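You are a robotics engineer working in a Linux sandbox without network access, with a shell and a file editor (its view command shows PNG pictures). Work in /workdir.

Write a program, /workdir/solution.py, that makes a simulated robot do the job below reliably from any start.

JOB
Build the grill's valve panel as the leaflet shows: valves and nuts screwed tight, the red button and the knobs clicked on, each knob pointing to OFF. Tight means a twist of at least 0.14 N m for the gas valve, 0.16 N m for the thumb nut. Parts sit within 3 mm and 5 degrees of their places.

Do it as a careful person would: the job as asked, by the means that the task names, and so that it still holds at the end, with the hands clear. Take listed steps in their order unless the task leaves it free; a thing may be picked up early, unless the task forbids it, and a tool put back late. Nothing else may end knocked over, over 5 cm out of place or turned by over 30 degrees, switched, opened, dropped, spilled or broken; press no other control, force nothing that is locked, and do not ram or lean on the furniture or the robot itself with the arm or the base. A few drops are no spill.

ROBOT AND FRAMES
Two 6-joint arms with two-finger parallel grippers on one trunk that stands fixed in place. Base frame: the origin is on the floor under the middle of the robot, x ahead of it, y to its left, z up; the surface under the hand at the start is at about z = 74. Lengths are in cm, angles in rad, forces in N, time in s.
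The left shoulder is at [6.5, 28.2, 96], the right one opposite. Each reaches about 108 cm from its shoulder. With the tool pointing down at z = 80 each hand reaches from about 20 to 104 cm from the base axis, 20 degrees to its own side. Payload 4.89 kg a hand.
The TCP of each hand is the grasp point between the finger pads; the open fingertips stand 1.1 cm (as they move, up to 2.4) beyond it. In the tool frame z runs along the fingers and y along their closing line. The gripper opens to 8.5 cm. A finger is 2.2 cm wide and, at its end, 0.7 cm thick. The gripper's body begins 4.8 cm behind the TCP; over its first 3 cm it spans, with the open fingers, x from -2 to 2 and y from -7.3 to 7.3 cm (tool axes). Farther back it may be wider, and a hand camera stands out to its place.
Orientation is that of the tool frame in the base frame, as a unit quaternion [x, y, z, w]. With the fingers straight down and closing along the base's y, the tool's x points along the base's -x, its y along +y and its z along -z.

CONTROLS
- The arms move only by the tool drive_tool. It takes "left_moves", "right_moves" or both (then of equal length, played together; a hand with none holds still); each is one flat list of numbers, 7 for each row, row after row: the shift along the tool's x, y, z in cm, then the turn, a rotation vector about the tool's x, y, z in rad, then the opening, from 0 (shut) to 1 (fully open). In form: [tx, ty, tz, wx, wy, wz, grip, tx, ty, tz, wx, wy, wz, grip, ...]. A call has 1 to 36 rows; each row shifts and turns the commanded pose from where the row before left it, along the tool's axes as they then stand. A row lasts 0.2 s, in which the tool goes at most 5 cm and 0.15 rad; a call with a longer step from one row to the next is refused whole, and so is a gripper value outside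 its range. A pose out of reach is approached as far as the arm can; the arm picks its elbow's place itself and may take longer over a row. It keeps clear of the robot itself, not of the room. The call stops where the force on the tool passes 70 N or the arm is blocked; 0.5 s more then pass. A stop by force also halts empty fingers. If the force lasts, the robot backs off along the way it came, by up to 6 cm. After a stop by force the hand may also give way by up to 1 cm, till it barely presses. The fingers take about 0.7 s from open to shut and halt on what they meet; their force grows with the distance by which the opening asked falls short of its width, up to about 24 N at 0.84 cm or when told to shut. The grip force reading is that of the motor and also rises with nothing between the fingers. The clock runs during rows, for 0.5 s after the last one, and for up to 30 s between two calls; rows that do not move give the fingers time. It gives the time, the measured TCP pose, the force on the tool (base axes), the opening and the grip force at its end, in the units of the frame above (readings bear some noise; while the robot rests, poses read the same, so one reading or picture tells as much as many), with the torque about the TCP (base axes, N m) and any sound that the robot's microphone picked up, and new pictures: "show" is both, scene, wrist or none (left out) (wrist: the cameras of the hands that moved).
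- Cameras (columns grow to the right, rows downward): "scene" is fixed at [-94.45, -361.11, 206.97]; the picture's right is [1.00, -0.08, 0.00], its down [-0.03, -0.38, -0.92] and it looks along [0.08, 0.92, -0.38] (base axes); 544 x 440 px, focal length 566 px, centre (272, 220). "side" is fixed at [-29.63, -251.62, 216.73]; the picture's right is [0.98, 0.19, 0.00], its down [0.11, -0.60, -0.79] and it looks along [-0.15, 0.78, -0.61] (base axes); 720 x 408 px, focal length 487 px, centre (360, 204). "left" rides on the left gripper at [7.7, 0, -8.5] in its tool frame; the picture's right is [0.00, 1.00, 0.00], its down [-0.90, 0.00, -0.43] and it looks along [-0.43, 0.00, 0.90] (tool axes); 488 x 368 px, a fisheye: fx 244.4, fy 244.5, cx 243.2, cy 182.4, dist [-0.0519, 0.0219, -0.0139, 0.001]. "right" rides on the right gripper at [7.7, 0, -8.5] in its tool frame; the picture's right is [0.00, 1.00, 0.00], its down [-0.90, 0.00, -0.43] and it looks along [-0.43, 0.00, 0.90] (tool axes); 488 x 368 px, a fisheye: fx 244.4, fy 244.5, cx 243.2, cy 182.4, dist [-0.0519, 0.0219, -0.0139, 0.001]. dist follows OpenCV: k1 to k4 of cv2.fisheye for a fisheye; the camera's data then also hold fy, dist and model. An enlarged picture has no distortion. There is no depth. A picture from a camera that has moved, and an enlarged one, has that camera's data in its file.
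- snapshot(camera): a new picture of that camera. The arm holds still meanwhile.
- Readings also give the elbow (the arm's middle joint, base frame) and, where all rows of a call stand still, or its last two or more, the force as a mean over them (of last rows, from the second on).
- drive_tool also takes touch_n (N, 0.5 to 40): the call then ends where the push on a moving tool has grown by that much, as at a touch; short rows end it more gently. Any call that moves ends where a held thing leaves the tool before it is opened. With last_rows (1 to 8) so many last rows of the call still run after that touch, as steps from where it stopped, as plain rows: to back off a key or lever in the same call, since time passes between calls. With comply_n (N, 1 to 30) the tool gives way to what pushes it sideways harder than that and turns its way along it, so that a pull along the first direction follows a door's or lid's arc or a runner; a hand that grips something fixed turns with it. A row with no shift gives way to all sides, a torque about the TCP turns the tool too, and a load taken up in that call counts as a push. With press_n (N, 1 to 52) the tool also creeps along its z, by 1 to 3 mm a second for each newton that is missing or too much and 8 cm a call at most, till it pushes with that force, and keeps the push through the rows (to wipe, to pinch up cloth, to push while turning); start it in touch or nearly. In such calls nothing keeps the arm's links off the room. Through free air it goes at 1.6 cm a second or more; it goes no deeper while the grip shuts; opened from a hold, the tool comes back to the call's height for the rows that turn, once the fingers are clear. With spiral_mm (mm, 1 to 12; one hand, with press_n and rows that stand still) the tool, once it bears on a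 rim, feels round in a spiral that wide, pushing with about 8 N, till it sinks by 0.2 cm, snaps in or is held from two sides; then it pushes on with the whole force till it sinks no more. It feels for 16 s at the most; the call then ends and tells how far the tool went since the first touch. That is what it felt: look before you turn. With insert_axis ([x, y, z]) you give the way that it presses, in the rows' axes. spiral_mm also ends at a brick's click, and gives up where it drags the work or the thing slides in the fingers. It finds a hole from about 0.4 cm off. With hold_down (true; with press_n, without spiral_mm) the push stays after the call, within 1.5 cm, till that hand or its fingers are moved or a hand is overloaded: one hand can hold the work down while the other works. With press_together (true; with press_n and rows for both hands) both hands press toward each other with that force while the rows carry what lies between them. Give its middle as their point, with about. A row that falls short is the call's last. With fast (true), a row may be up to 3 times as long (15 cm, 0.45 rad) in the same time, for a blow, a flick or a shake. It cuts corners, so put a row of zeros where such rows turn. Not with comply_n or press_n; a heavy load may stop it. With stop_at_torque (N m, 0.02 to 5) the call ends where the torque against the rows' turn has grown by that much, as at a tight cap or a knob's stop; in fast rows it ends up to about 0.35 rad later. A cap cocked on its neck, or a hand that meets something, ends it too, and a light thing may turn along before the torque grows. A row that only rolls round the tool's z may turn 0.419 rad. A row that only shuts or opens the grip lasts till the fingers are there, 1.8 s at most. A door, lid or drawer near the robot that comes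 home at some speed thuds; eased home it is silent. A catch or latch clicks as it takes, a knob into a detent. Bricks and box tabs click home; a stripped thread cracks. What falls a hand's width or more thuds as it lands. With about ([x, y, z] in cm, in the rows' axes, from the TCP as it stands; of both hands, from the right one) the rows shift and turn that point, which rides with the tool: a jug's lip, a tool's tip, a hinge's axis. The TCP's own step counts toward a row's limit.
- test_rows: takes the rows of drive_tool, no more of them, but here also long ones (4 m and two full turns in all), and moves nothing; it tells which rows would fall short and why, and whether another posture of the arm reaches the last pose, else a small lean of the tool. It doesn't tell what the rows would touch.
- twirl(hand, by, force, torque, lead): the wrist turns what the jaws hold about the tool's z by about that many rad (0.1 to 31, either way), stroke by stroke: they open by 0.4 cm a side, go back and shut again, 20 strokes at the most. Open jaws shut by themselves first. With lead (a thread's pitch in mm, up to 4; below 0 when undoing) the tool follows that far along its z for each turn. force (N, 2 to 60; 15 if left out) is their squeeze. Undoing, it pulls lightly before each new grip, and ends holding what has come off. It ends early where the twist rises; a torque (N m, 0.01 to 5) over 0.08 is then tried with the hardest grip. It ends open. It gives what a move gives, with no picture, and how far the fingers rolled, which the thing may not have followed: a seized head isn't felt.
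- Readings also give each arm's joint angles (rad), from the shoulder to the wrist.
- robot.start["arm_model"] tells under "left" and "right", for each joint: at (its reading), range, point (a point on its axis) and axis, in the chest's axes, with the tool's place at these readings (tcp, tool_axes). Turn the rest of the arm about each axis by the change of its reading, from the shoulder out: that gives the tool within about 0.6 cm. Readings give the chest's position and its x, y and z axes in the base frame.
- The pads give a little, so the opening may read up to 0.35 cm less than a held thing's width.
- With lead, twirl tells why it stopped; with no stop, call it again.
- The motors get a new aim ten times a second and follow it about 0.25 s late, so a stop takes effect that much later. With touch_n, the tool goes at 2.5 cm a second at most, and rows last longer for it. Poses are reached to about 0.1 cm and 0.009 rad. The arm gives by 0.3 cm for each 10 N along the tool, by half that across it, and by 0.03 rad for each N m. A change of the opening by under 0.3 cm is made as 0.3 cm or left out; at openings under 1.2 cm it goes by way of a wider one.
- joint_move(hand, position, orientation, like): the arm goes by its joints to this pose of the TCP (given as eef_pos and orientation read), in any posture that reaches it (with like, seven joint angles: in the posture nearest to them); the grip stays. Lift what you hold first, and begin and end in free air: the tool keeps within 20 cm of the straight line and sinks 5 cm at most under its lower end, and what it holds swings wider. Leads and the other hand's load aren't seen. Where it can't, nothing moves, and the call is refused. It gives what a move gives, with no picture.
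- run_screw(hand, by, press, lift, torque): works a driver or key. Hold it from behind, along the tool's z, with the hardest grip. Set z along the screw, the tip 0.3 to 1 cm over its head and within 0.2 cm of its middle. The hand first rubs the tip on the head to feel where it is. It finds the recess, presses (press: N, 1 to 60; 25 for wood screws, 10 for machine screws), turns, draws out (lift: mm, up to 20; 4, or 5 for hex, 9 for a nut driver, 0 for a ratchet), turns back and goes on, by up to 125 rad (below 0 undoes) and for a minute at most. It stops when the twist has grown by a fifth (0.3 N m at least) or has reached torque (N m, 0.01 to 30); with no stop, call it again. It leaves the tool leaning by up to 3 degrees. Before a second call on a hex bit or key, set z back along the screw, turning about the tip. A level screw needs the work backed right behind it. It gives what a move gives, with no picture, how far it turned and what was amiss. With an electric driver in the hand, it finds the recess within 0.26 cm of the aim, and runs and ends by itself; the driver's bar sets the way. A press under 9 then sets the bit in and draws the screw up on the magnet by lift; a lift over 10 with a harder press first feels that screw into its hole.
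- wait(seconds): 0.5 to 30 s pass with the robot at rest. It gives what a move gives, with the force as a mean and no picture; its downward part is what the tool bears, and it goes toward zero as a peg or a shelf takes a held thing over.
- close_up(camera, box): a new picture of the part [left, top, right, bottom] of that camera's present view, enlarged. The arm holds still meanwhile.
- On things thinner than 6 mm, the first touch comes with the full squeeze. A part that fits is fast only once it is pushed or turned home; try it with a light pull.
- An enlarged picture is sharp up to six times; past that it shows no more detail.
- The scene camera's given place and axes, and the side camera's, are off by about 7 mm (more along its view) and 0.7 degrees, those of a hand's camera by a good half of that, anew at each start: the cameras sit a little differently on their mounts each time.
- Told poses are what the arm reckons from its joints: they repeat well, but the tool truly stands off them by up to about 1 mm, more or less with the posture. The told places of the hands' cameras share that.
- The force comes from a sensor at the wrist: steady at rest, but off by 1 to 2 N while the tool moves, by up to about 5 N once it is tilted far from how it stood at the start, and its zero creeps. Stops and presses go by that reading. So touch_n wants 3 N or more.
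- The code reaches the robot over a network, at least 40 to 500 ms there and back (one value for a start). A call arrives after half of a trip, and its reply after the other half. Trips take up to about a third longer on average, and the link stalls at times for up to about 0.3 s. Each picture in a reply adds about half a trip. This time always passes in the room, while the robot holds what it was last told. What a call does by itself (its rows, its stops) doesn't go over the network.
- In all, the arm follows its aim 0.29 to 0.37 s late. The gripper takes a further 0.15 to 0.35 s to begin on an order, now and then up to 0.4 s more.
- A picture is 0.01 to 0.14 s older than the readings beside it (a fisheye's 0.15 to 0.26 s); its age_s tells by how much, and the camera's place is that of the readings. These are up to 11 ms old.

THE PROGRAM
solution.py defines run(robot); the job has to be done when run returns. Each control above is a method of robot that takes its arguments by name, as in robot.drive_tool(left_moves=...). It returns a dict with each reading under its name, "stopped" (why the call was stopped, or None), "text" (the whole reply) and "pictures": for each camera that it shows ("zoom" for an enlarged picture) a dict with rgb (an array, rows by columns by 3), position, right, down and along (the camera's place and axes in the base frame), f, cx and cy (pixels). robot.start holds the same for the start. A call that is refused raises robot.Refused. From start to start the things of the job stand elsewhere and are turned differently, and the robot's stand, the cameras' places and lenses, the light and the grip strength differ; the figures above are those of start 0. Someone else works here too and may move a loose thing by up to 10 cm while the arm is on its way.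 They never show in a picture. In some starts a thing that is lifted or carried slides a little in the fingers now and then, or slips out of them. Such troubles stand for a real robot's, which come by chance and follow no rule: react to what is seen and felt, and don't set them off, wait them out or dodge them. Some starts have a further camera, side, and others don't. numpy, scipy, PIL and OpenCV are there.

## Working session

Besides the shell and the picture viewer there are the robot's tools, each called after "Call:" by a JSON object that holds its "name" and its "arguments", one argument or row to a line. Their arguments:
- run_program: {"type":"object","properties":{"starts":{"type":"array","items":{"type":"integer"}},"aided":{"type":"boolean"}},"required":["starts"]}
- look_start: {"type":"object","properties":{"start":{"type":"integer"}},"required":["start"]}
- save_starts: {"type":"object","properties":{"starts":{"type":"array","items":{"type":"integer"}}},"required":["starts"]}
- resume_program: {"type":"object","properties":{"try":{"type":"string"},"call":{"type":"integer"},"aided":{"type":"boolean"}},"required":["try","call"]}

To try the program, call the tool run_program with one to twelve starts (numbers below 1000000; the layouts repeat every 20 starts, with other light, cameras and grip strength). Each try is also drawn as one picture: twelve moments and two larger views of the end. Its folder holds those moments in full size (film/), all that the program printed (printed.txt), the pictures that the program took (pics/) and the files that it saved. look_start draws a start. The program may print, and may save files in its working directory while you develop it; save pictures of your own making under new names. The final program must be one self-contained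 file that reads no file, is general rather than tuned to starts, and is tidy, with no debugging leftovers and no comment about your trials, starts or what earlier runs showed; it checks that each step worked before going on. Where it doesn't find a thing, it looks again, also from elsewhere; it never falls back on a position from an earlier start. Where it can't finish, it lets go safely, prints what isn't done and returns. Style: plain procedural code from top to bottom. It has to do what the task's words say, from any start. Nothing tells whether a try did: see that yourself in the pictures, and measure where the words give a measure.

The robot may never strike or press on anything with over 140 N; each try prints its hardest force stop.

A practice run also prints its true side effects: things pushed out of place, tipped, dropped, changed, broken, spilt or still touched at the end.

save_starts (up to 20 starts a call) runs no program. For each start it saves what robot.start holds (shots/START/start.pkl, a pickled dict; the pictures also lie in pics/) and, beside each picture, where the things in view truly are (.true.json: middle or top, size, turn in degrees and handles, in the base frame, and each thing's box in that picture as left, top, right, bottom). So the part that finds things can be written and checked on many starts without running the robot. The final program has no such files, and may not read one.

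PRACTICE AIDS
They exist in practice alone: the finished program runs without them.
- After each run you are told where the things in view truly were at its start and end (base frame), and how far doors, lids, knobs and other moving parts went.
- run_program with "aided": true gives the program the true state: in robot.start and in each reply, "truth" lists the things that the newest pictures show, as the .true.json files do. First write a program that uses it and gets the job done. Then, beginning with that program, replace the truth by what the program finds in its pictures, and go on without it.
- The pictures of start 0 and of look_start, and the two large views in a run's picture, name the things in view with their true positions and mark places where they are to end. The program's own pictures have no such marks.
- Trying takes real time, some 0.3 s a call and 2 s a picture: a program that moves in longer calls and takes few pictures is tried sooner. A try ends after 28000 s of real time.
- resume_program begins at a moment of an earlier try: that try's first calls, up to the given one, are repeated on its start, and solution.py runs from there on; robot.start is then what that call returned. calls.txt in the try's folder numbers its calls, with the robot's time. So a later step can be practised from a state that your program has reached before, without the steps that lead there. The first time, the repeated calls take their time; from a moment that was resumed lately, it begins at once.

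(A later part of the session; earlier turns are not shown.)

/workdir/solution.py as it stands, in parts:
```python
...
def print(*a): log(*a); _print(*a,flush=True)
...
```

```bash
cd /workdir && cat src/j_*.py src/k_*.py
```

```text
# ---------------------------------------------------------------------------
# Taking things up and setting them down
# ---------------------------------------------------------------------------

# An upright part: the width between the fingers, and the height of their tips on the part.
GRIPS = {"washer": (2.28, -0.2), "valve": (2.57, 0.7), "plate": (5.8, 0.3),
         "nut": (2.38, 0.3), "knob": (2.98, 0.7), "button": (1.89, 0.25)}
# A tipped part: the width between the fingers, where along its axis they aim, and how far below that they end.
TIPPED_GRIPS = {"washer": (2.28, 0.19, 1.0), "valve": (2.97, 1.55, 1.0), "nut": (2.38, 1.4, 1.0),
                "knob": (2.98, 1.85, 1.0), "button": (1.89, 1.3, 1.0)}
OVERTURNED_GRIPS = {"nut": (2.38, 0, 1.3), "knob": (3.6, 0.28, 1.1), "button": (1.89, 0.9, 0.65)}
LEEWAY = 0.7
# Ways to get hold of a part in a corner: the hand's lean, how much higher the fingers end, how far they stand aside.
PLAIN = [(0, 0, 0)]
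ASIDE = [*PLAIN, (0, 0, -0.6), (0, 0, 0.6)]
MAKESHIFT = [*ASIDE, *((lean, 0, 0) for lean in (-0.57, -0.3, 0.3, 0.57)), *((0, 0.45, x) for _, _, x in ASIDE)]


def grip_sizes(thing):
    sizes = OVERTURNED_GRIPS if is_overturned(thing) else TIPPED_GRIPS if is_tipped(thing) else GRIPS
    return sizes.get(thing["kind"], GRIPS[thing["kind"]])


def length_of(thing):
    return corners_of(thing["shape"], np.eye(4))[:, 2].max()


def lowest(thing):
    return corners_of(thing["shape"], thing["pose"])[:, 2].min()


def grip_width(thing, tool):
    """The part's width between the fingers, which close across it or on its two ends."""
    return length_of(thing) if abs(tool[:3, 1] @ thing["pose"][:3, 2]) > 0.9 else grip_sizes(thing)[0]


def aimed_at(point, floor, yaws, ways, width):
    """Tool poses that aim at the point and have the lowest corners of the fingertips at the floor."""
    tools = []
    for lean, rise, aside in ways:
        depth = (point[2] - floor - rise - 1.1 * abs(np.sin(lean))) / np.cos(lean)
        tool = frame((aside, 0, 0), (0, lean, 0)) @ pointing_down((0, 0, finger_tip(width) - depth))
        tools += [upright(point, yaw) @ tool for yaw in yaws]
    return tools


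def upright_grips(thing, makeshift=False):
    """Tool poses, in the part's frame, that hold it upright; makeshift ones only serve to get it out of a corner."""
    kind, (width, tips) = thing["kind"], GRIPS[thing["kind"]]
    if abs(lowest(thing) - TABLE - PEG_HEIGHT) > 0.3:
        tips = max(tips, -0.08)
    yaws = {"plate": [0, np.pi], "valve": np.pi / 6 + np.arange(6) * np.pi / 3}.get(kind, np.arange(24) * np.pi / 12)
    ways = PLAIN if not makeshift else ASIDE if kind == "washer" else MAKESHIFT
    return aimed_at((0, 0, tips + 1.2), tips, yaws, ways, width)


def tipped_grips(thing, makeshift=False):
    """Tool poses, in the part's frame, with which a tipped part can be turned toward upright, or makeshift ones."""
    pose, (width, along, depth) = thing["pose"], grip_sizes(thing)
    point, yaw = carry(pose, (0, 0, along)), np.arctan2(*-pose[1::-1, 2])
    turns = np.arange(12) * np.pi / 6 if is_overturned(thing) else np.array([0, np.pi] if makeshift else [0])
    floor = max(lowest(thing) + 0.12, point[2] - depth)
    # The hand begins with its camera low, and ends with it high when it has turned the part.
    ways = MAKESHIFT if makeshift else [(-min(0.57, tilt_of(pose) / 2), 0, 0)]
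    tools = aimed_at(point, floor, yaw + turns, ways, width)
    if makeshift and abs(pose[2, 2]) < 0.2 and thing["kind"] != "washer":
        length = length_of(thing)
        tools += aimed_at(carry(pose, (0, 0, length / 2)), floor, yaw + turns + np.pi / 2, MAKESHIFT, length)
    return [inverse(pose) @ tool for tool in tools]


def plan_hold(bench, thing, grips, places=None, arms=None):
    """The arm and the tool pose with the most room to take the thing, and that room; it has to reach a place too."""
    room, plans = obstacles(bench, thing), []
    spots = [thing["pose"], *(places or [])[:1]]
    for arm in arms or bench["arms"]:
        tools = [thing["pose"] @ grip for grip in grips
                 if places is None or any(reaches(arm, place @ grip) for place in places)]
        tool, gap = roomiest(arm, room, tools, [grip_width(thing, tool) + LEEWAY for tool in tools])
        stretch = max(norm(spot[:2, 3] - arm["base"][:2]) for spot in spots)
        plans.append((gap - 0.01 * stretch, arm, tool, gap))
    return max(plans, key=lambda plan: plan[0])[1:]


def grasp(bench, thing, grips, places=None):
    """Look closely at the thing and grip it; gives the arm that holds it."""
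    kind = thing["kind"]
    arm, tool, _ = plan_hold(bench, thing, grips, places)
    if tool is None:
        raise Trouble(f"the {kind} is out of reach")
    grip, arm["opening"] = inverse(thing["pose"]) @ tool, min(grip_width(thing, tool) + 3, FULL_WIDTH)
    travel(bench, arm, cleared(bench, drawn_back(tool, 10 if kind == "plate" else 6.5)))
    measure(arm, thing, ANY_WAY if kind == "plate" and bench["failures"] else LEVEL, manifold_solids(bench))
    arm, tool, gap = plan_hold(bench, thing, grips, places, [arm])
    if tool is None:
        tool = thing["pose"] @ grip
    width = grip_width(thing, tool)
    arm["opening"] = width + LEEWAY + np.clip(gap, 0, LEEWAY)
    settle(arm, drawn_back(tool, (arm["aim"] - tool)[2, 3]))
    if feel(arm, tool, 6, 0.5) > 0.25:
        arm["barred"].append(tool)
        raise Trouble(f"the fingers met something on their way to the {kind}")
    set_fingers(arm, 0)
    if abs(arm["width"] - width) > 0.45:
        raise Trouble(f"the fingers did not get the {kind}")
    arm["load"], arm["last_load"], arm["hold"] = thing, thing, inverse(arm["tool"]) @ thing["pose"]
    thing["resting"] = grounded(thing["shape"], thing["pose"])
    return arm


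def take(bench, thing, grips, places=None):
    """Grip the thing and lift it; gives the arm that holds it."""
    arm = grasp(bench, thing, grips, places)
    move(arm, drawn_back(arm["aim"], 3), pace=1.5)
    return arm


def let_go(arm, rise=4.0):
    """Open the fingers and draw them up, and note where the load was left."""
    thing, arm["load"] = arm["load"], None
    thing["pose"] = arm["tool"] @ arm["hold"]
    set_fingers(arm, arm["width"] + 1.1)
    move(arm, shifted(arm["aim"], (0, 0, rise)), pace=2, rest=2)


def measure_hold(arm, view):
    """Correct how the load sits in the hand; gives whether the view shows it."""
    thing, before = arm["load"], arm["tool"] @ arm["hold"]
    pose, match = fit([view], thing["shape"], before, ANY_WAY, 0.25)
    if match < GOOD_MATCH + 0.1:
        slides = [arm["tool"] @ frame((x, 0, z)) @ arm["hold"] @ frame(turn=inverse(arm["hold"])[:3, 1] * tip)
                  for x in (-0.5, 0, 0.5) for z in (0, 0.6) for tip in (-0.2, 0, 0.2)]
        pose, match = best_fit([view], thing["shape"], slides, ANY_WAY, 0.25)
    if match < GOOD_MATCH:
        return False
    if tilt_of(inverse(before) @ pose) < {"plate": 0, "washer": 0.1}.get(thing["kind"], 0.05):
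        before[:3, 3] = pose[:3, 3]
        pose = fit([view], thing["shape"], before, LEVEL, 0.1)[0]
    arm["hold"] = inverse(arm["tool"]) @ pose
    return True


def load_view(arm):
    """An enlarged picture of what the hand holds."""
    if holds(arm, "plate"):
        return close_up(arm, carry(arm["tool"], [(x, y, 0.5) for x in (-7, 9) for y in (-3, 3)]))
    return close_up(arm, corners_of(arm["load"]["shape"], arm["tool"] @ arm["hold"]))


def setting_pose(arm, place):
    """The tool pose that has the load at the place, or just over it where the fingers would meet the table first."""
    tool = place @ inverse(arm["hold"])
    return raised(tool, touching_height(tool, hand_balls(arm["width"])))


def poses_about(tool):
    """Poses that the hand may need on its way to this one, or if things turn out a little off."""
    changes = (0, 0, -0.5, 0, 0, 0.15), (-1.5, 0, -0.5, 0, 0, -0.15), (0, 0, 10, 0, 0, 0)
    return [*(nudged(tool, change) for change in changes), drawn_back(tool, 3)]


def free_place(bench, arm, resting, next_grip):
    """A pose for the load on the bare table, near the hand, with room for the present grip and the next; or None."""
    thing, balls = arm["load"], hand_balls(arm["width"] + 1.7)
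    room, body = obstacles(bench, thing), np.pad(filled(thing["shape"])[::5], ((0, 0), (0, 1)))
    spots = GRID[::8, ::8][distance_from([bench["area"]])[::8, ::8] == 0]
    for spot in sorted(spots, key=lambda spot: norm(spot - arm["tool"][:3, 3])):
        places = [upright(spot, yaw) @ resting for yaw in np.arange(12) * np.pi / 6]
        for place in sorted(places, key=lambda place: norm(offset(arm["tool"] @ arm["hold"], place)[3:])):
            tools = [setting_pose(arm, place), place @ next_grip]
            if (clearance(room, place, body) > (1 if holds(arm, "plate") else 3.5)
                    and all(clearance(room, tool, balls) > AMPLE for tool in tools)
                    and all(reaches(arm, pose) for tool in tools for pose in poses_about(tool))):
                return place
    return None


def set_down(bench, arm, resting, next_grip):
    """Put the load on a free place of the table, resting in the given way; if there is none, put it back."""
    thing, free = arm["load"], free_place(bench, arm, resting, next_grip)
    place = thing["pose"] if free is None else free
    travel(bench, arm, shifted(setting_pose(arm, place), (0, 0, 2)))
    seen = measure_hold(arm, load_view(arm))
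    tool = setting_pose(arm, place)
    move(arm, shifted(tool, (0, 0, 0.8 if seen else 2)), pace=1.5)
    feel(arm, shifted(tool, (0, 0, -0.5)), 3, 0.2)
    let_go(arm, 6)
    thing["pose"][2, 3] = place[2, 3]
    if free is None:
        raise Trouble(f"there is no room to set the {thing['kind']} down")


def make_room(bench, thing, wanted, grips, least, places=None):
    """If the wanted grips leave the hand less room than that, carry the thing into the open with any of the grips."""
    if plan_hold(bench, thing, wanted, places)[2] < min(least, plan_hold(bench, thing, grips)[2] - 0.2):
        arm = take(bench, thing, grips)
        set_down(bench, arm, thing["resting"], wanted[0])


def turn_up(bench, thing):
    """Lay an overturned part on its side, or set a tipped one on its underside."""
    make_room(bench, thing, tipped_grips(thing), tipped_grips(thing, True), 0.8)
    arm = take(bench, thing, tipped_grips(thing))
    if is_overturned(thing):
        turn = arm["tool"][:3, 1] * (np.pi - TILTS[thing["kind"]][-2])
        lying = grounded(thing["shape"], frame(turn=turn) @ thing["pose"])
        set_down(bench, arm, lying, tipped_grips({**thing, "pose": lying})[0])
    else:
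        set_down(bench, arm, np.eye(4), upright_grips(thing)[0])


# ---------------------------------------------------------------------------
# Mounting the parts
# ---------------------------------------------------------------------------

# The leaflet's steps: each part and its place along the manifold.
STEPS = [*(("washer", x) for x in STUDS), *(("valve", x) for x in STUDS), ("plate", 0),
         *(("nut", x) for x in POSTS), *(("knob", x) for x in STUDS), ("button", IGNITER)]
# How far above home a part may come to rest when it has found its pin.
ENTERED = {"washer": 0.55, "valve": 1.0, "plate": 0.35, "nut": 0.9, "knob": 0.6, "button": 0.6}
# The pitch of the thread (mm) and the twist that it is tightened to (N m).
THREADS = {"valve": (1.5, 0.2), "nut": (1.0, 0.22)}
# How often a step is tried.
ATTEMPTS = 10


def seats_for(bench, kind, x):
    """The poses that the part may have once it is home."""
    yaws = [0] if kind in ("plate", "knob") else np.arange(12) * np.pi / 6
    return [first(bench, "manifold")["pose"] @ upright((x, 0, SEATS[kind][1]), yaw) for yaw in yaws]


def fetch(bench, kind, x):
    """Take a part of this kind from above; gives the arm that holds it."""
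    things = [thing for thing in bench["things"] if thing["kind"] == kind]
    if not things:
        raise Trouble(f"no {kind} is to be seen")
    thing, seats = things[bench["failures"] // 2 % len(things)], seats_for(bench, kind, x)
    for needed in (is_overturned, is_tipped):
        if needed(thing):
            turn_up(bench, thing)
    make_room(bench, thing, upright_grips(thing), upright_grips(thing, True), 0.25, seats)
    return take(bench, thing, upright_grips(thing), seats)


def pin_length(kind):
    """How far above home the part is when it meets the pins."""
    return 1.8 if kind == "plate" else corners_of(SEATS[kind][0], np.eye(4))[:, 2].max() - SEATS[kind][1]


def sight_pin(bench, arm, x):
    """From just beside its place, picture the load and its pin; gives the seat, or None if the pin is not there."""
    thing, manifold = arm["load"], first(bench, "manifold")
    kind, tip = thing["kind"], SEATS[thing["kind"]][0]
    tools = [seat @ inverse(arm["hold"]) for seat in seats_for(bench, kind, x)]
    tool = roomiest(arm, obstacles(bench, thing), tools, [arm["width"] + 1.1] * len(tools))[0]
    if tool is None:
        raise Trouble(f"the {kind}'s place is out of reach")
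    travel(bench, arm, tool @ frame((-1.2, 0, -pin_length(kind) - 2)))
    both = [corners_of(thing["shape"], arm["tool"] @ arm["hold"]), corners_of(tip, manifold["pose"] @ frame((x, 0, 0)))]
    view = close_up(arm, np.vstack(both), 2)
    check_hold(arm, view)
    cover = placed(thing["shape"], arm["tool"] @ arm["hold"])
    pose, match = fit([view], manifold["shape"], manifold["pose"], (0.5, 0.5, 0.1, 0, 0, 0.005), 0.35, cover)
    guesses = [pose @ frame((x + along, across, 0)) for along in (0, -0.15, 0.15) for across in (0, -0.15, 0.15)]
    base, tip_match = best_fit([view], tip, guesses, (0.1, 0.1, 0, 0, 0, 0), 0.08, cover)
    if tip_match < GOOD_MATCH or match < GOOD_MATCH - 0.2:
        return None
    manifold["pose"] = pose
    return upright(carry(base, (0, 0, SEATS[kind][1])), yaw_of(pose if kind == "knob" else arm["tool"] @ arm["hold"]))


def sight_manifold(bench, arm):
    """From beside the manifold, picture it and the plate; gives the seat, or None if the manifold is not there."""
    seat = seats_for(bench, "plate", 0)[0]
    toward_robot = -np.sign(seat[0, 1]) * seat[:3, 1]
    travel(bench, arm, shifted(seat @ inverse(arm["hold"]), 9 * toward_robot + (0, 0, 5)))
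    check_hold(arm, load_view(arm))
    if not measure_manifold(bench, arm, 0, placed(PLATE, arm["tool"] @ arm["hold"])):
        return None
    seat = seats_for(bench, "plate", 0)[0]
    move(arm, shifted(seat @ inverse(arm["hold"]), (0, 0, 5)))
    return seat


def check_hold(arm, view):
    kind = arm["load"]["kind"]
    if not measure_hold(arm, view):
        raise Trouble(f"the {kind} is not to be seen between the fingers")
    if tilt_of(DOWN @ arm["hold"]) > 0.1 or (kind in THREADS and abs(arm["hold"][0, 3]) > 0.2):
        raise Trouble(f"the {kind} has shifted in the fingers")


def bring_to_pin(bench, kind, x):
    """Fetch a part and hold it just over its pin; gives the arm, and the tool pose that has the part home."""
    arm = fetch(bench, kind, x)
    for _ in range(2):
        seat = sight_manifold(bench, arm) if kind == "plate" else sight_pin(bench, arm, x)
        if seat is not None:
            home = seat @ inverse(arm["hold"])
            settle(arm, shifted(home, (0, 0, pin_length(kind) + 0.4)))
            return arm, home
        survey(bench)
    raise Trouble("the manifold is not where it should be")


def grasp_on_pin(bench, kind, x):
    """Grip the part that was left on its pin; gives the arm, and the tool pose that has the part home."""
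    thing, bench["on_pin"] = bench["on_pin"], None
    seat, (_, width, height) = seats_for(bench, kind, x)[0], PATCHES[kind]
    colour = top_view(bench["views"], kind, SEATS[kind][1] + height)
    if colour[norm((GRID - seat[:3, 3])[..., :2]) < width / 2].mean() < 0.15:
        raise Trouble(f"the {kind} is not on its pin")
    thing["pose"] = upright(seat[:3, 3], yaw_of(seat if kind == "plate" else thing["pose"]))
    arm = grasp(bench, thing, upright_grips(thing))
    home = upright((*thing["pose"][:2, 3], seat[2, 3]), yaw_of(thing["pose"]))
    return arm, home @ inverse(arm["hold"])


def lower_onto_pin(bench, arm, home):
    """Lower the load by feel and press lightly; if it stays on top of the pin, feel round for the hole."""
    bench["on_pin"], kind = arm["load"], arm["load"]["kind"]
    feel(arm, shifted(home, (0, 0, -0.4)), 3.5, 0.12)
    press(arm, 7)
    if (arm["tool"] - home)[2, 3] > ENTERED[kind]:
        press(arm, 7, spiral_mm=3)
    if (arm["tool"] - home)[2, 3] > ENTERED[kind]:
        bench["on_pin"] = None
        raise Trouble(f"the {kind} did not go onto its pin")


def screw_tight(arm):
    lead, torque = THREADS[arm["load"]["kind"]]
    press(arm, 8)
    for _ in range(5):
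        reply = note(arm, arm["robot"].twirl(hand=arm["side"], by=31, force=15, torque=torque, lead=lead))
        arm["aim"], arm["opening"] = arm["tool"], arm["width"]
        if reply["stopped"]:
            break
    if "torque asked" not in (reply["stopped"] or ""):
        raise Trouble(f"the {arm['load']['kind']} did not tighten")


def turn_to_off(bench, pose):
    return wrap(yaw_of(first(bench, "manifold")["pose"]) - yaw_of(pose))


def point_to_off(bench, arm):
    """See where the knob points, now that it is on its stem, and turn it to OFF."""
    for _ in range(3):
        check_hold(arm, load_view(arm))
        pose = arm["tool"] @ arm["hold"]
        if abs(turn_to_off(bench, pose)) < 0.025:
            return
        move(arm, nudged(pose, (0, 0, 0, 0, 0, turn_to_off(bench, pose))) @ inverse(arm["hold"]), rest=2)
    raise Trouble("the knob does not point to OFF")


def click_on(arm, thing):
    """Push harder and harder, till the part is heard to click."""
    for force in (12, 26, 34, 42):
        if not thing.get("clicked"):
            press(arm, force)
    move(arm, arm["tool"])
    if not thing.get("clicked"):
        raise Trouble(f"the {thing['kind']} did not click")


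def push_from_above(bench, arm, knob):
    """Click the knob on with the shut fingertips; between the fingers it could slide and turn under the push."""
    measure(arm, knob, ANY_WAY)
    if abs(turn_to_off(bench, knob["pose"])) > 0.045:
        raise Trouble("the knob does not point to OFF")
    above, width = arm["aim"], arm["opening"]
    top = pointing_down(knob["pose"][:3, 3] + (0, 0, length_of(knob) + finger_tip(0)), yaw_of(above @ DOWN))
    set_fingers(arm, 0)
    settle(arm, shifted(top, (0, 0, 0.5)))
    feel(arm, shifted(top, (0, 0, -0.4)), 3.5, 0.12)
    click_on(arm, knob)
    move(arm, above, pace=2)
    set_fingers(arm, width)


def check_home(bench, arm, thing, x):
    """See that the part sits in its place, and count it as one with the manifold."""
    kind, manifold = thing["kind"], first(bench, "manifold")
    measure(arm, thing, ANY_WAY)
    measure_manifold(bench, arm, x, placed(thing["shape"], thing["pose"]))
    miss = inverse(seats_for(bench, kind, x)[0]) @ thing["pose"]
    turned = abs(yaw_of(miss)) if kind in ("plate", "knob") else 0
    if norm(miss[:2, 3]) > 0.4 or abs(miss[2, 3]) > 0.3 or max(tilt_of(miss), turned) > np.radians(5):
        raise Trouble(f"the {kind} does not sit in its place")
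    seat = upright((x, 0, SEATS[kind][1]), yaw_of(miss))
    bench["assembly"] = manifold["shape"] = manifold["shape"] + placed(thing["shape"], seat)
    bench["things"], bench["on_pin"] = [other for other in bench["things"] if other is not thing], None


def mount(bench, kind, x):
    """Do one step of the leaflet, or finish it if its part was left on the pin."""
    arm, home = grasp_on_pin(bench, kind, x) if bench["on_pin"] else bring_to_pin(bench, kind, x)
    thing = arm["load"]
    lower_onto_pin(bench, arm, home)
    if kind in THREADS:
        screw_tight(arm)
    elif kind == "button":
        click_on(arm, thing)
    elif kind == "knob" and not thing.get("clicked"):
        point_to_off(bench, arm)
        press(arm, 10)
    let_go(arm, 6 if kind == "plate" else 4)
    if kind == "knob" and not thing.get("clicked"):
        push_from_above(bench, arm, thing)
    check_home(bench, arm, thing, x)


def free_hand(bench, arm):
    """Put down what the hand still holds, and lift it."""
    arm["aim"], thing = arm["tool"], arm["load"]
    if thing and thing is bench["on_pin"]:
        let_go(arm)
    elif thing:
        move(arm, shifted(arm["aim"], (0, 0, 3)), pace=1.5)
        measure_hold(arm, load_view(arm))
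        resting = np.eye(4) if tilt_of(DOWN @ arm["hold"]) < 1.2 else thing["resting"]
        set_down(bench, arm, resting, inverse(arm["hold"]))
    elif arm["opening"] == 0:
        set_fingers(arm, arm["width"] + 1.1)
    move(arm, *way_up(arm))
    arm["opening"] = FULL_WIDTH


def next_step(bench):
    """Do the next step of the leaflet; at the start and after a failure, look over the table first."""
    kind, x = bench["todo"][0]
    if bench["failures"]:
        for arm in bench["arms"]:
            free_hand(bench, arm)
    if bench["failures"] or not bench["surveys"]:
        survey(bench)
    uncalibrated = [arm for arm in bench["arms"][::-1] if not arm["calibrated"]]
    for arm in uncalibrated:
        calibrate(bench, arm)
    if uncalibrated:
        take_stock(bench)
    if bench["failures"] and kind != "plate" and not bench["on_pin"]:
        find_strays(bench, kind)
    mount(bench, kind, x)
    bench["todo"], bench["failures"] = bench["todo"][1:], 0


def new_bench(robot):
    """All that is known of the arms, the table and the work."""
    return {"arms": [new_arm(robot, side) for side in ("left", "right")], "todo": list(STEPS), "assembly": MANIFOLD,
            "things": [], "area": None, "surveys": 0, "on_pin": None, "failures": 0}


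def run(robot):
    bench = new_bench(robot)
    while bench["todo"] and bench["failures"] < ATTEMPTS:
        try:
            next_step(bench)
        except (Trouble, robot.Refused) as trouble:
            print(f"Trying again: {trouble}.")
            bench["failures"] += 1
    for arm in bench["arms"]:
        try:
            free_hand(bench, arm)
            park(arm, arm["swing"])
        except (Trouble, robot.Refused) as trouble:
            print(f"Could not clear the {arm['side']} hand: {trouble}.")
    if bench["todo"]:
        print("Not done:", ", ".join(kind for kind, _ in bench["todo"]))
    else:
        print("The panel is built.")
```

```bash
cd /workdir && sed -i 's/^ATTEMPTS = 10/ATTEMPTS = 12/' src/k_steps.py && cat src/*.py > solution.py && awk 'length>120' solution.py | wc -l && python -c "import solution; print('ok')" && grep -n -i "slip\b\|SLIP\|log.txt\|open(\|truth" solution.py; python -m pyflakes solution.py 2>&1 | head; wc -l solution.py; cp solution.py /tmp/solution_C.py; md5sum solution.py
```

```text
0
ok
690:            raise Trouble(f"the {lost['kind']} slipped out of the fingers")
python3.13: No module named pyflakes
1532 solution.py
e0ce159b2cad685f1927c87c0c8b32e6  solution.py
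```

Call:
{"name": "run_program", "arguments": {
  "starts": [500,501,502,503,504,505,506,507,508,509]
}}

```text
start 500: the program ran to its end; ended at 1611 s after 434 calls; force stops 0; side effects: none; picture: runs/043_start500/film.png
truly, at the start (base frame, cm): gas manifold middle [52.8, -5.6, 78.7], turned 99.0 degrees; sealing washer middle [48.2, 15.2, 76.2], turned -82.0 degrees; sealing washer middle [54.0, 16.0, 76.2], turned -82.0 degrees; sealing washer middle [59.7, 16.7, 76.2], turned -82.0 degrees; fascia plate middle [39.2, -5.2, 74.8], turned -87.0 degrees; gas valve middle [49.5, 25.0, 75.3], turned 99.0 degrees; gas valve middle [45.6, 32.5, 75.3], turned 3.0 degrees; gas valve middle [37.4, 20.7, 75.3], turned 151.0 degrees; thumb nut middle [62.5, -25.5, 74.7], turned 86.0 degrees; thumb nut middle [31.8, -6.3, 74.7], turned -76.0 degrees; control knob middle [57.3, -28.1, 75.2], turned -22.0 degrees; control knob middle [49.8, -27.2, 75.2], turned -180.0 degrees; control knob middle [39.4, -27.0, 75.2], turned 1.0 degrees; spark button middle [70.3, -37.0, 74.9], turned -9.0 degrees; leaflet middle [79.2, -5.2, 87.3], turned -85.0 degrees; peg board middle [54.0, 16.0, 75.3], turned -82.0 degrees
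truly, at the end (base frame, cm): gas manifold middle [52.9, -5.5, 78.7], turned 91.0 degrees; fascia plate middle [52.9, -5.4, 81.2], turned 91.0 degrees; gas valve middle [52.8, -1.5, 81.4], turned 6.0 degrees; thumb nut middle [52.6, 8.1, 82.8], turned 37.0 degrees; thumb nut middle [53.1, -19.1, 82.8], turned 77.0 degrees; control knob middle [53.0, -14.3, 83.6], turned 91.0 degrees; control knob middle [52.8, -1.5, 83.6], turned 92.0 degrees; control knob middle [52.9, -7.9, 83.6], turned 91.0 degrees; spark button middle [52.7, 3.9, 83.3], turned -70.0 degrees; wire trivet middle [60.0, 54.3, 75.5], turned -90.0 degrees; blueberry dish middle [41.0, 54.8, 76.6], turned -90.0 degrees; dough round middle [43.0, 77.9, 75.8], turned 25.0 degrees; dough round middle [35.6, 77.9, 75.8], turned -44.0 degrees; dough round middle [43.0, 85.5, 75.8], turned 2.0 degrees; floured board middle [39.3, 85.5, 74.4], turned -90.0 degrees; dough round middle [35.6, 85.5, 75.8], turned -67.0 degrees
Trying again: the fingers did not get the knob.
The panel is built.

start 501: the program ran to its end; ended at 1565 s after 424 calls; force stops 0; side effects: none; picture: runs/043_start501/film.png
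truly, at the start (base frame, cm): gas manifold middle [55.4, -1.8, 78.7], turned 98.0 degrees; sealing washer middle [51.5, 21.5, 76.2], turned -102.0 degrees; sealing washer middle [57.2, 20.3, 76.2], turned -102.0 degrees; sealing washer middle [62.9, 19.0, 76.2], turned -102.0 degrees; fascia plate middle [37.1, 12.9, 74.8], turned -93.0 degrees; gas valve middle [49.2, 39.6, 75.3], turned 32.0 degrees; gas valve middle [37.5, 34.7, 75.3], turned 11.0 degrees; gas valve middle [58.2, 40.1, 75.3], turned -16.0 degrees; thumb nut middle [35.9, -19.7, 74.7], turned 111.0 degrees; thumb nut middle [41.4, -27.6, 74.7], turned 60.0 degrees; control knob middle [64.4, -20.8, 75.2], turned 159.0 degrees; control knob middle [56.6, -31.1, 75.2], turned 87.0 degrees; control knob middle [75.4, -23.0, 75.2], turned -176.0 degrees; spark button middle [39.3, -14.0, 74.9], turned -40.0 degrees; peg board middle [57.2, 20.3, 75.3], turned -102.0 degrees; leaflet middle [80.1, 10.4, 87.3], turned -89.0 degrees
truly, at the end (base frame, cm): gas manifold middle [55.3, -1.6, 78.7], turned 98.0 degrees; sealing washer middle [54.7, 2.4, 78.8], turned -145.0 degrees; sealing washer middle [56.4, -10.3, 78.8], turned -149.0 degrees; sealing washer middle [55.5, -4.0, 78.8], turned -100.0 degrees; fascia plate middle [55.3, -1.6, 81.2], turned 98.0 degrees; gas valve middle [54.7, 2.3, 81.4], turned 9.0 degrees; gas valve middle [56.4, -10.3, 81.4], turned 75.0 degrees; gas valve middle [55.6, -4.0, 81.4], turned -20.0 degrees; thumb nut middle [57.1, -15.1, 82.8], turned 105.0 degrees; thumb nut middle [53.4, 11.9, 82.8], turned 39.0 degrees; control knob middle [56.4, -10.3, 83.6], turned 98.0 degrees; control knob middle [54.7, 2.3, 83.6], turned 98.0 degrees; control knob middle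 [55.6, -4.0, 83.6], turned 98.0 degrees; spark button middle [54.0, 7.7, 83.3], turned -87.0 degrees; wire trivet middle [60.0, 64.3, 75.5], turned -90.0 degrees; blueberry dish middle [41.0, 64.8, 76.6], turned -90.0 degrees
Trying again: the fingers did not get the nut.
The panel is built.

start 502: the program ran to its end; ended at 1562 s after 419 calls; force stops 0; side effects: none; picture: runs/043_start502/film.png
truly, at the start (base frame, cm): gas manifold middle [51.7, -2.1, 78.7], turned -97.0 degrees; sealing washer middle [40.6, 26.0, 76.2], turned -89.0 degrees; sealing washer middle [46.4, 26.2, 76.2], turned -89.0 degrees; sealing washer middle [52.2, 26.3, 76.2], turned -89.0 degrees; fascia plate middle [32.1, 1.2, 74.8], turned -87.0 degrees; gas valve middle [30.8, 25.3, 75.3], turned -41.0 degrees; gas valve middle [45.7, 33.8, 75.3], turned -13.0 degrees; gas valve middle [53.0, 36.8, 75.3], turned -144.0 degrees; thumb nut middle [60.4, -23.2, 74.7], turned 111.0 degrees; thumb nut middle [37.3, -32.5, 74.7], turned -82.0 degrees; control knob middle [39.8, -27.0, 75.2], turned -121.0 degrees; control knob middle [51.1, -23.3, 75.2], turned -151.0 degrees; control knob middle [40.6, -14.4, 75.2], turned 180.0 degrees; spark button middle [45.9, -29.0, 74.9], turned 128.0 degrees; peg board middle [46.4, 26.2, 75.3], turned -89.0 degrees; leaflet middle [70.5, 2.3, 87.3], turned -92.0 degrees
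truly, at the end (base frame, cm): gas manifold middle [51.7, -2.1, 78.7], turned -98.0 degrees; sealing washer middle [51.1, -6.1, 78.8], turned -46.0 degrees; fascia plate middle [51.7, -2.1, 81.2], turned -99.0 degrees; gas valve middle [51.1, -6.1, 81.4], turned -67.0 degrees; gas valve middle [52.0, 0.2, 81.4], turned 149.0 degrees; gas valve middle [53.0, 6.6, 81.4], turned 82.0 degrees; thumb nut middle [49.7, -15.6, 82.8], turned 66.0 degrees; thumb nut middle [53.7, 11.3, 82.8], turned -108.0 degrees; control knob middle [52.0, 0.2, 83.6], turned -99.0 degrees; control knob middle [53.0, 6.6, 83.6], turned -98.0 degrees; control knob middle [51.1, -6.1, 83.6], turned -99.0 degrees; spark button middle [50.3, -11.4, 83.3], turned 173.0 degrees
Trying again: the valve is not where it should be.
The panel is built.

start 503: the program ran to its end; ended at 1502 s after 401 calls; force stops 0; side effects: none; picture: runs/043_start503/film.png
truly, at the start (base frame, cm): gas manifold middle [45.0, 9.1, 78.7], turned -98.0 degrees; sealing washer middle [42.4, 31.5, 76.2], turned -83.0 degrees; sealing washer middle [48.2, 32.3, 76.2], turned -83.0 degrees; sealing washer middle [53.9, 33.0, 76.2], turned -83.0 degrees; fascia plate middle [31.2, 15.2, 74.8], turned 85.0 degrees; gas valve middle [62.3, 46.3, 75.3], turned -8.0 degrees; gas valve middle [41.6, 41.5, 75.3], turned 111.0 degrees; gas valve middle [56.3, 24.3, 75.3], turned 175.0 degrees; thumb nut middle [43.2, -16.2, 74.7], turned 113.0 degrees; thumb nut middle [54.9, -21.7, 74.7], turned -17.0 degrees; control knob middle [33.1, -20.0, 75.2], turned 163.0 degrees; control knob middle [46.7, -22.2, 75.2], turned 5.0 degrees; control knob middle [47.2, -10.3, 75.2], turned -106.0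 degrees; spark button middle [57.5, 4.5, 74.9], turned -13.0 degrees; peg board middle [48.2, 32.3, 75.3], turned -83.0 degrees; leaflet middle [75.9, 6.1, 87.3], turned -107.0 degrees
truly, at the end (base frame, cm): gas manifold middle [44.7, 9.1, 78.7], turned -100.0 degrees; sealing washer middle [46.2, 17.8, 78.8], turned -56.0 degrees; sealing washer middle [45.0, 11.5, 78.8], turned -86.0 degrees; sealing washer middle [43.9, 5.2, 78.8], turned -62.0 degrees; fascia plate middle [44.7, 9.2, 81.2], turned -100.0 degrees; gas valve middle [46.3, 17.8, 81.4], turned 83.0 degrees; gas valve middle [45.1, 11.5, 81.4], turned 140.0 degrees; gas valve middle [43.9, 5.2, 81.4], turned -67.0 degrees; thumb nut middle [42.2, -4.2, 82.8], turned 65.0 degrees; thumb nut middle [47.1, 22.5, 82.8], turned -35.0 degrees; control knob middle [46.3, 17.8, 83.6], turned -101.0 degrees; control knob middle [43.9, 5.2, 83.6], turned -100.0 degrees; control knob middle [45.1, 11.5, 83.6], turned -100.0 degrees; spark button middle [43.0, -0.1, 83.3], turned 30.0 degrees; wire trivet middle [55.0, 69.3, 75.5], turned -90.0 degrees; blueberry dish middle [36.0, 69.8, 76.6], turned -90.0 degrees
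The panel is built.

start 504: the program ran to its end; ended at 1424 s after 396 calls; force stops 0; side effects: none; picture: runs/043_start504/film.png
truly, at the start (base frame, cm): gas manifold middle [52.3, -4.1, 78.7], turned -79.0 degrees; sealing washer middle [40.7, 16.5, 76.2], turned -90.0 degrees; sealing washer middle [46.5, 16.5, 76.2], turned -90.0 degrees; sealing washer middle [52.3, 16.5, 76.2], turned -90.0 degrees; fascia plate middle [32.9, 3.0, 74.8], turned -92.0 degrees; gas valve middle [56.7, 24.3, 75.3], turned 63.0 degrees; gas valve middle [46.0, 23.4, 75.3], turned 74.0 degrees; gas valve middle [61.0, 33.9, 75.3], turned -50.0 degrees; thumb nut middle [37.6, -30.7, 74.7], turned 116.0 degrees; thumb nut middle [41.2, -14.7, 74.7], turned 31.0 degrees; control knob middle [32.1, -18.5, 75.2], turned 39.0 degrees; control knob middle [50.9, -27.1, 75.2], turned -109.0 degrees; control knob middle [67.4, -32.5, 75.2], turned -113.0 degrees; spark button middle [32.8, -36.9, 74.9], turned -144.0 degrees; peg board middle [46.5, 16.5, 75.3], turned -90.0 degrees; leaflet middle [74.0, 3.1, 87.3], turned -83.0 degrees
truly, at the end (base frame, cm): gas manifold middle [51.9, -4.3, 78.7], turned -87.0 degrees; sealing washer middle [51.8, -1.9, 78.8], turned -95.0 degrees; sealing washer middle [51.4, 4.6, 78.8], turned -157.0 degrees; sealing washer middle [52.1, -8.2, 78.8], turned -123.0 degrees; fascia plate middle [51.9, -4.2, 81.2], turned -87.0 degrees; gas valve middle [51.5, 4.5, 81.4], turned -142.0 degrees; gas valve middle [52.1, -8.2, 81.4], turned 8.0 degrees; gas valve middle [51.8, -1.9, 81.4], turned 38.0 degrees; thumb nut middle [52.5, -17.8, 82.8], turned 82.0 degrees; thumb nut middle [51.3, 9.3, 82.8],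 turned -3.0 degrees; control knob middle [52.1, -8.2, 83.6], turned -88.0 degrees; control knob middle [51.8, -1.9, 83.6], turned -87.0 degrees; control knob middle [51.5, 4.5, 83.6], turned -87.0 degrees; spark button middle [52.3, -13.6, 83.3], turned 179.0 degrees; wire trivet middle [55.0, 54.3, 75.5], turned -90.0 degrees; blueberry dish middle [36.0, 54.8, 76.6], turned -90.0 degrees
The panel is built.

start 505: the program ran to its end; ended at 1062 s after 418 calls; force stops 0; side effects: none; picture: runs/043_start505/film.png
truly, at the start (base frame, cm): gas manifold middle [56.3, 4.2, 78.7], turned -76.0 degrees; sealing washer middle [37.8, 27.3, 76.2], turned -92.0 degrees; sealing washer middle [43.6, 27.1, 76.2], turned -92.0 degrees; sealing washer middle [49.4, 26.9, 76.2], turned -92.0 degrees; fascia plate middle [38.7, 6.4, 74.8], turned -80.0 degrees; gas valve middle [59.7, 42.0, 75.3], turned 68.0 degrees; gas valve middle [39.2, 34.5, 75.3], turned 35.0 degrees; gas valve middle [56.4, 34.3, 75.3], turned 78.0 degrees; thumb nut middle [39.8, -30.2, 74.7], turned -12.0 degrees; thumb nut middle [70.7, -18.7, 74.7], turned 61.0 degrees; control knob middle [43.6, -22.8, 75.2], turned 129.0 degrees; control knob middle [43.2, -14.9, 75.2], turned 174.0 degrees; control knob middle [37.6, -20.0, 75.2], turned 87.0 degrees; spark button middle [51.3, -25.6, 74.9], turned 74.0 degrees; peg board middle [43.6, 27.1, 75.3], turned -92.0 degrees; leaflet middle [81.1, 7.8, 87.3], turned -93.0 degrees
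truly, at the end (base frame, cm): gas manifold middle [56.3, 4.2, 78.7], turned -76.0 degrees; sealing washer middle [37.8, 27.3, 76.2], turned -92.0 degrees; sealing washer middle [43.6, 27.1, 76.2], turned -92.0 degrees; sealing washer middle [49.4, 26.9, 76.2], turned -92.0 degrees; fascia plate middle [38.7, 6.4, 74.8], turned -80.0 degrees; gas valve middle [59.7, 42.0, 75.3], turned 68.0 degrees; gas valve middle [39.2, 34.5, 75.3], turned 35.0 degrees; gas valve middle [56.4, 34.3, 75.3], turned 78.0 degrees; thumb nut middle [39.8, -30.2, 74.7], turned -12.0 degrees; thumb nut middle [70.7, -18.7, 74.7], turned 61.0 degrees; control knob middle [43.6, -22.8, 75.2], turned 129.0 degrees; control knob middle [43.2, -14.9, 75.2], turned 174.0 degrees; control knob middle [37.6, -20.0, 75.2], turned 87.0 degrees; spark button middle [51.3, -25.6, 74.9], turned 74.0 degrees
Trying again: the pictures of the plate disagree.
Trying again: the pictures of the plate disagree.
Trying again: the pictures of the plate disagree.
Trying again: the pictures of the plate disagree.
Trying again: the pictures of the plate disagree.
Trying again: the pictures of the plate disagree.
Trying again: the pictures of the plate disagree.
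Trying again: the pictures of the plate disagree.
Trying again: the pictures of the plate disagree.
Trying again: the pictures of the plate disagree.
Trying again: the pictures of the plate disagree.
Trying again: the pictures of the plate disagree.
Not done: washer, washer, washer, valve, valve, valve, plate, nut, nut, knob, knob, knob, button

start 506: the program ran to its end; ended at 1474 s after 400 calls; force stops 0; side effects: none; picture: runs/043_start506/film.png
truly, at the start (base frame, cm): gas manifold middle [46.2, 4.4, 78.7], turned -100.0 degrees; sealing washer middle [35.7, 26.5, 76.2], turned -90.0 degrees; sealing washer middle [41.5, 26.5, 76.2], turned -90.0 degrees; sealing washer middle [47.3, 26.5, 76.2], turned -90.0 degrees; fascia plate middle [31.4, 6.5, 74.8], turned 99.0 degrees; gas valve middle [27.6, 32.5, 75.3], turned 21.0 degrees; gas valve middle [53.9, 28.0, 75.3], turned -115.0 degrees; gas valve middle [33.4, 42.9, 75.3], turned 37.0 degrees; thumb nut middle [33.0, -23.8, 74.7], turned -44.0 degrees; thumb nut middle [66.3, -22.2, 74.7], turned -107.0 degrees; control knob middle [25.1, -26.4, 75.2], turned 36.0 degrees; control knob middle [30.2, -17.8, 75.2], turned 161.0 degrees; control knob middle [39.1, -25.1, 75.2], turned 59.0 degrees; spark button middle [44.9, -14.5, 74.9], turned -134.0 degrees; leaflet middle [70.0, 5.1, 87.3], turned -83.0 degrees; peg board middle [41.5, 26.5, 75.3], turned -90.0 degrees
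truly, at the end (base frame, cm): gas manifold middle [46.1, 4.5, 78.7], turned -101.0 degrees; sealing washer middle [46.5, 6.8, 78.8], turned -94.0 degrees; sealing washer middle [47.7, 13.1, 78.8], turned -65.0 degrees; sealing washer middle [45.3, 0.5, 78.8], turned -64.0 degrees; fascia plate middle [46.1, 4.4, 81.2], turned -100.0 degrees; gas valve middle [47.8, 13.1, 81.4], turned 49.0 degrees; gas valve middle [45.4, 0.5, 81.4], turned -9.0 degrees; gas valve middle [46.6, 6.8, 81.4], turned 23.0 degrees; thumb nut middle [48.6, 17.8, 82.8], turned -56.0 degrees; thumb nut middle [43.6, -8.9, 82.8], turned -175.0 degrees; control knob middle [47.8, 13.1, 83.6], turned -101.0 degrees; control knob middle [46.6, 6.8, 83.6], turned -101.0 degrees; control knob middle [45.4, 0.5, 83.6], turned -101.0 degrees; spark button middle [44.4, -4.8, 83.3], turned 13.0 degrees; wire trivet middle [50.0, 64.3, 75.5], turned -90.0 degrees; blueberry dish middle [31.0, 64.8, 76.6], turned -90.0 degrees
The panel is built.

start 507: the program ran to its end; ended at 1694 s after 549 calls; force stops 0; side effects: vp fascia is still touched; picture: runs/043_start507/film.png
truly, at the start (base frame, cm): gas manifold middle [48.0, -1.2, 78.7], turned -86.0 degrees; sealing washer middle [40.9, 19.3, 76.2], turned -88.0 degrees; sealing washer middle [46.7, 19.5, 76.2], turned -88.0 degrees; sealing washer middle [52.5, 19.7, 76.2], turned -88.0 degrees; fascia plate middle [25.2, 7.3, 74.8], turned -94.0 degrees; gas valve middle [52.8, 40.2, 75.3], turned 53.0 degrees; gas valve middle [43.1, 33.9, 75.3], turned 138.0 degrees; gas valve middle [49.4, 48.7, 75.3], turned -92.0 degrees; thumb nut middle [27.3, -24.5, 74.7], turned -46.0 degrees; thumb nut middle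 [59.0, -27.8, 74.7], turned -140.0 degrees; control knob middle [35.1, -4.8, 75.2], turned 35.0 degrees; control knob middle [35.3, -12.8, 75.2], turned -133.0 degrees; control knob middle [51.6, -23.7, 75.2], turned 67.0 degrees; spark button middle [44.4, -21.0, 74.9], turned -56.0 degrees; leaflet middle [70.1, -2.1, 87.3], turned -81.0 degrees; peg board middle [46.7, 19.5, 75.3], turned -88.0 degrees
truly, at the end (base frame, cm): gas manifold middle [47.6, -1.2, 78.7], turned -91.0 degrees; fascia plate middle [28.0, 5.0, 78.0], turned -152.0 degrees; gas valve middle [47.8, 7.6, 81.4], turned 3.0 degrees; gas valve middle [47.5, -5.2, 81.4], turned 64.0 degrees; gas valve middle [47.7, 1.2, 81.4], turned -29.0 degrees; thumb nut middle [27.3, -24.5, 74.7], turned -46.0 degrees; thumb nut middle [59.0, -27.8, 74.7], turned -140.0 degrees; control knob middle [35.1, -4.8, 75.2], turned 35.0 degrees; control knob middle [35.3, -12.8, 75.2], turned -133.0 degrees; control knob middle [51.6, -23.7, 75.2], turned 67.0 degrees; spark button middle [44.4, -21.0, 74.9], turned -56.0 degrees
Trying again: the valve slipped out of the fingers.
Trying again: the plate is not where it should be.
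Trying again: the plate is not where it should be.
Trying again: the plate is not where it should be.
Trying again: the plate is not where it should be.
Trying again: the plate is not where it should be.
Trying again: the plate is not where it should be.
Trying again: the plate is not where it should be.
Trying again: the plate is not where it should be.
Trying again: the plate is not where it should be.
Trying again: the plate is not where it should be.
Trying again: the plate is not where it should be.
Trying again: the plate is not where it should be.
Not done: plate, nut, nut, knob, knob, knob, button

start 508: the program ran to its end; ended at 1505 s after 388 calls; force stops 0; side effects: none; picture: runs/043_start508/film.png
truly, at the start (base frame, cm): gas manifold middle [56.7, 0.1, 78.7], turned 100.0 degrees; sealing washer middle [51.5, 25.3, 76.2], turned -87.0 degrees; sealing washer middle [57.3, 25.6, 76.2], turned -87.0 degrees; sealing washer middle [63.1, 25.9, 76.2], turned -87.0 degrees; fascia plate middle [40.3, -0.1, 74.8], turned -90.0 degrees; gas valve middle [38.6, 25.5, 75.3], turned 65.0 degrees; gas valve middle [57.2, 33.5, 75.3], turned -59.0 degrees; gas valve middle [55.1, 40.4, 75.3], turned 9.0 degrees; thumb nut middle [43.6, -34.1, 74.7], turned 160.0 degrees; thumb nut middle [60.4, -19.3, 74.7], turned 92.0 degrees; control knob middle [71.3, -32.8, 75.2], turned 164.0 degrees; control knob middle [48.3, -23.2, 75.2], turned 45.0 degrees; control knob middle [64.5, -24.7, 75.2], turned 27.0 degrees; spark button middle [68.9, 6.0, 74.9], turned 133.0 degrees; peg board middle [57.3, 25.6, 75.3], turned -87.0 degrees; wire trivet middle [65.0, 59.3, 75.5], turned -90.0 degrees
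truly, at the end (base frame, cm): gas manifold middle [56.5, 0.2, 78.7], turned 98.0 degrees; sealing washer middle [55.9, 4.2, 78.8], turned -117.0 degrees; sealing washer middle [57.8, -8.5, 78.8], turned -138.0 degrees; sealing washer middle [56.9, -2.1, 78.8], turned -83.0 degrees; fascia plate middle [56.6, 0.2, 81.2], turned 98.0 degrees; gas valve middle [56.0, 4.2, 81.4], turned 72.0 degrees; gas valve middle [57.8, -8.5, 81.4], turned 131.0 degrees; gas valve middle [56.9, -2.2, 81.4], turned -79.0 degrees; thumb nut middle [58.5, -13.3, 82.8], turned 141.0 degrees; thumb nut middle [54.6, 13.7, 82.8], turned -17.0 degrees; control knob middle [56.9, -2.2, 83.6], turned 98.0 degrees; control knob middle [56.0, 4.2, 83.6], turned 97.0 degrees; control knob middle [57.8, -8.5, 83.6], turned 98.0 degrees; spark button middle [55.2, 9.5, 83.3], turned 90.0 degrees; blueberry dish middle [46.0, 59.8, 76.6], turned -90.0 degrees; wire trivet middle [65.0, 59.3, 75.5], turned -90.0 degrees
The panel is built.

start 509: the program ran to its end; ended at 2040 s after 578 calls; force stops 0; side effects: none; picture: runs/043_start509/film.png
truly, at the start (base frame, cm): gas manifold middle [50.4, -11.3, 78.7], turned 106.0 degrees; sealing washer middle [43.7, 14.1, 76.2], turned -115.0 degrees; sealing washer middle [49.0, 11.6, 76.2], turned -115.0 degrees; sealing washer middle [54.2, 9.1, 76.2], turned -115.0 degrees; fascia plate middle [30.9, 2.3, 74.8], turned -83.0 degrees; gas valve middle [60.3, 22.1, 75.3], turned -133.0 degrees; gas valve middle [44.5, 32.2, 75.3], turned 111.0 degrees; gas valve middle [54.9, 31.5, 75.3], turned -50.0 degrees; thumb nut middle [34.5, -38.8, 74.7], turned -76.0 degrees; thumb nut middle [65.0, -30.2, 74.7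], turned 53.0 degrees; control knob middle [50.7, -34.5, 75.2], turned 72.0 degrees; control knob middle [53.5, -42.0, 75.2], turned 5.0 degrees; control knob middle [34.8, -20.9, 75.2], turned -173.0 degrees; spark button middle [57.6, -32.6, 74.9], turned -127.0 degrees; peg board middle [49.0, 11.6, 75.3], turned -115.0 degrees; leaflet middle [75.8, -5.2, 87.3], turned -87.0 degrees
truly, at the end (base frame, cm): gas manifold middle [50.3, -11.1, 78.7], turned 105.0 degrees; fascia plate middle [50.3, -11.2, 81.2], turned 105.0 degrees; gas valve middle [52.6, -19.6, 81.4], turned 18.0 degrees; gas valve middle [51.0, -13.4, 81.4], turned -102.0 degrees; gas valve middle [49.3, -7.2, 81.4], turned -56.0 degrees; thumb nut middle [46.9, 2.0, 82.8], turned 63.0 degrees; thumb nut middle [53.8, -24.3, 82.8], turned 3.0 degrees; control knob middle [52.6, -19.6, 83.6], turned 105.0 degrees; control knob middle [49.3, -7.2, 83.6], turned 106.0 degrees; control knob middle [51.0, -13.4, 83.6], turned 105.0 degrees; spark button middle [47.9, -2.0, 83.3], turned -152.0 degrees; wire trivet middle [55.0, 49.3, 75.5], turned -90.0 degrees; blueberry dish middle [36.0, 49.8, 76.6], turned -90.0 degrees; dough round middle [38.0, 72.9, 75.8], turned 25.0 degrees; leaflet middle [76.3, 78.5, 87.3], turned -90.0 degrees; dough round middle [38.0, 80.5, 75.8], turned 2.0 degrees
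Trying again: the valve slipped out of the fingers.
Trying again: the fingers did not get the valve.
Trying again: the plate slipped out of the fingers.
Trying again: the plate slipped out of the fingers.
Trying again: the nut slipped out of the fingers.
The panel is built.
```

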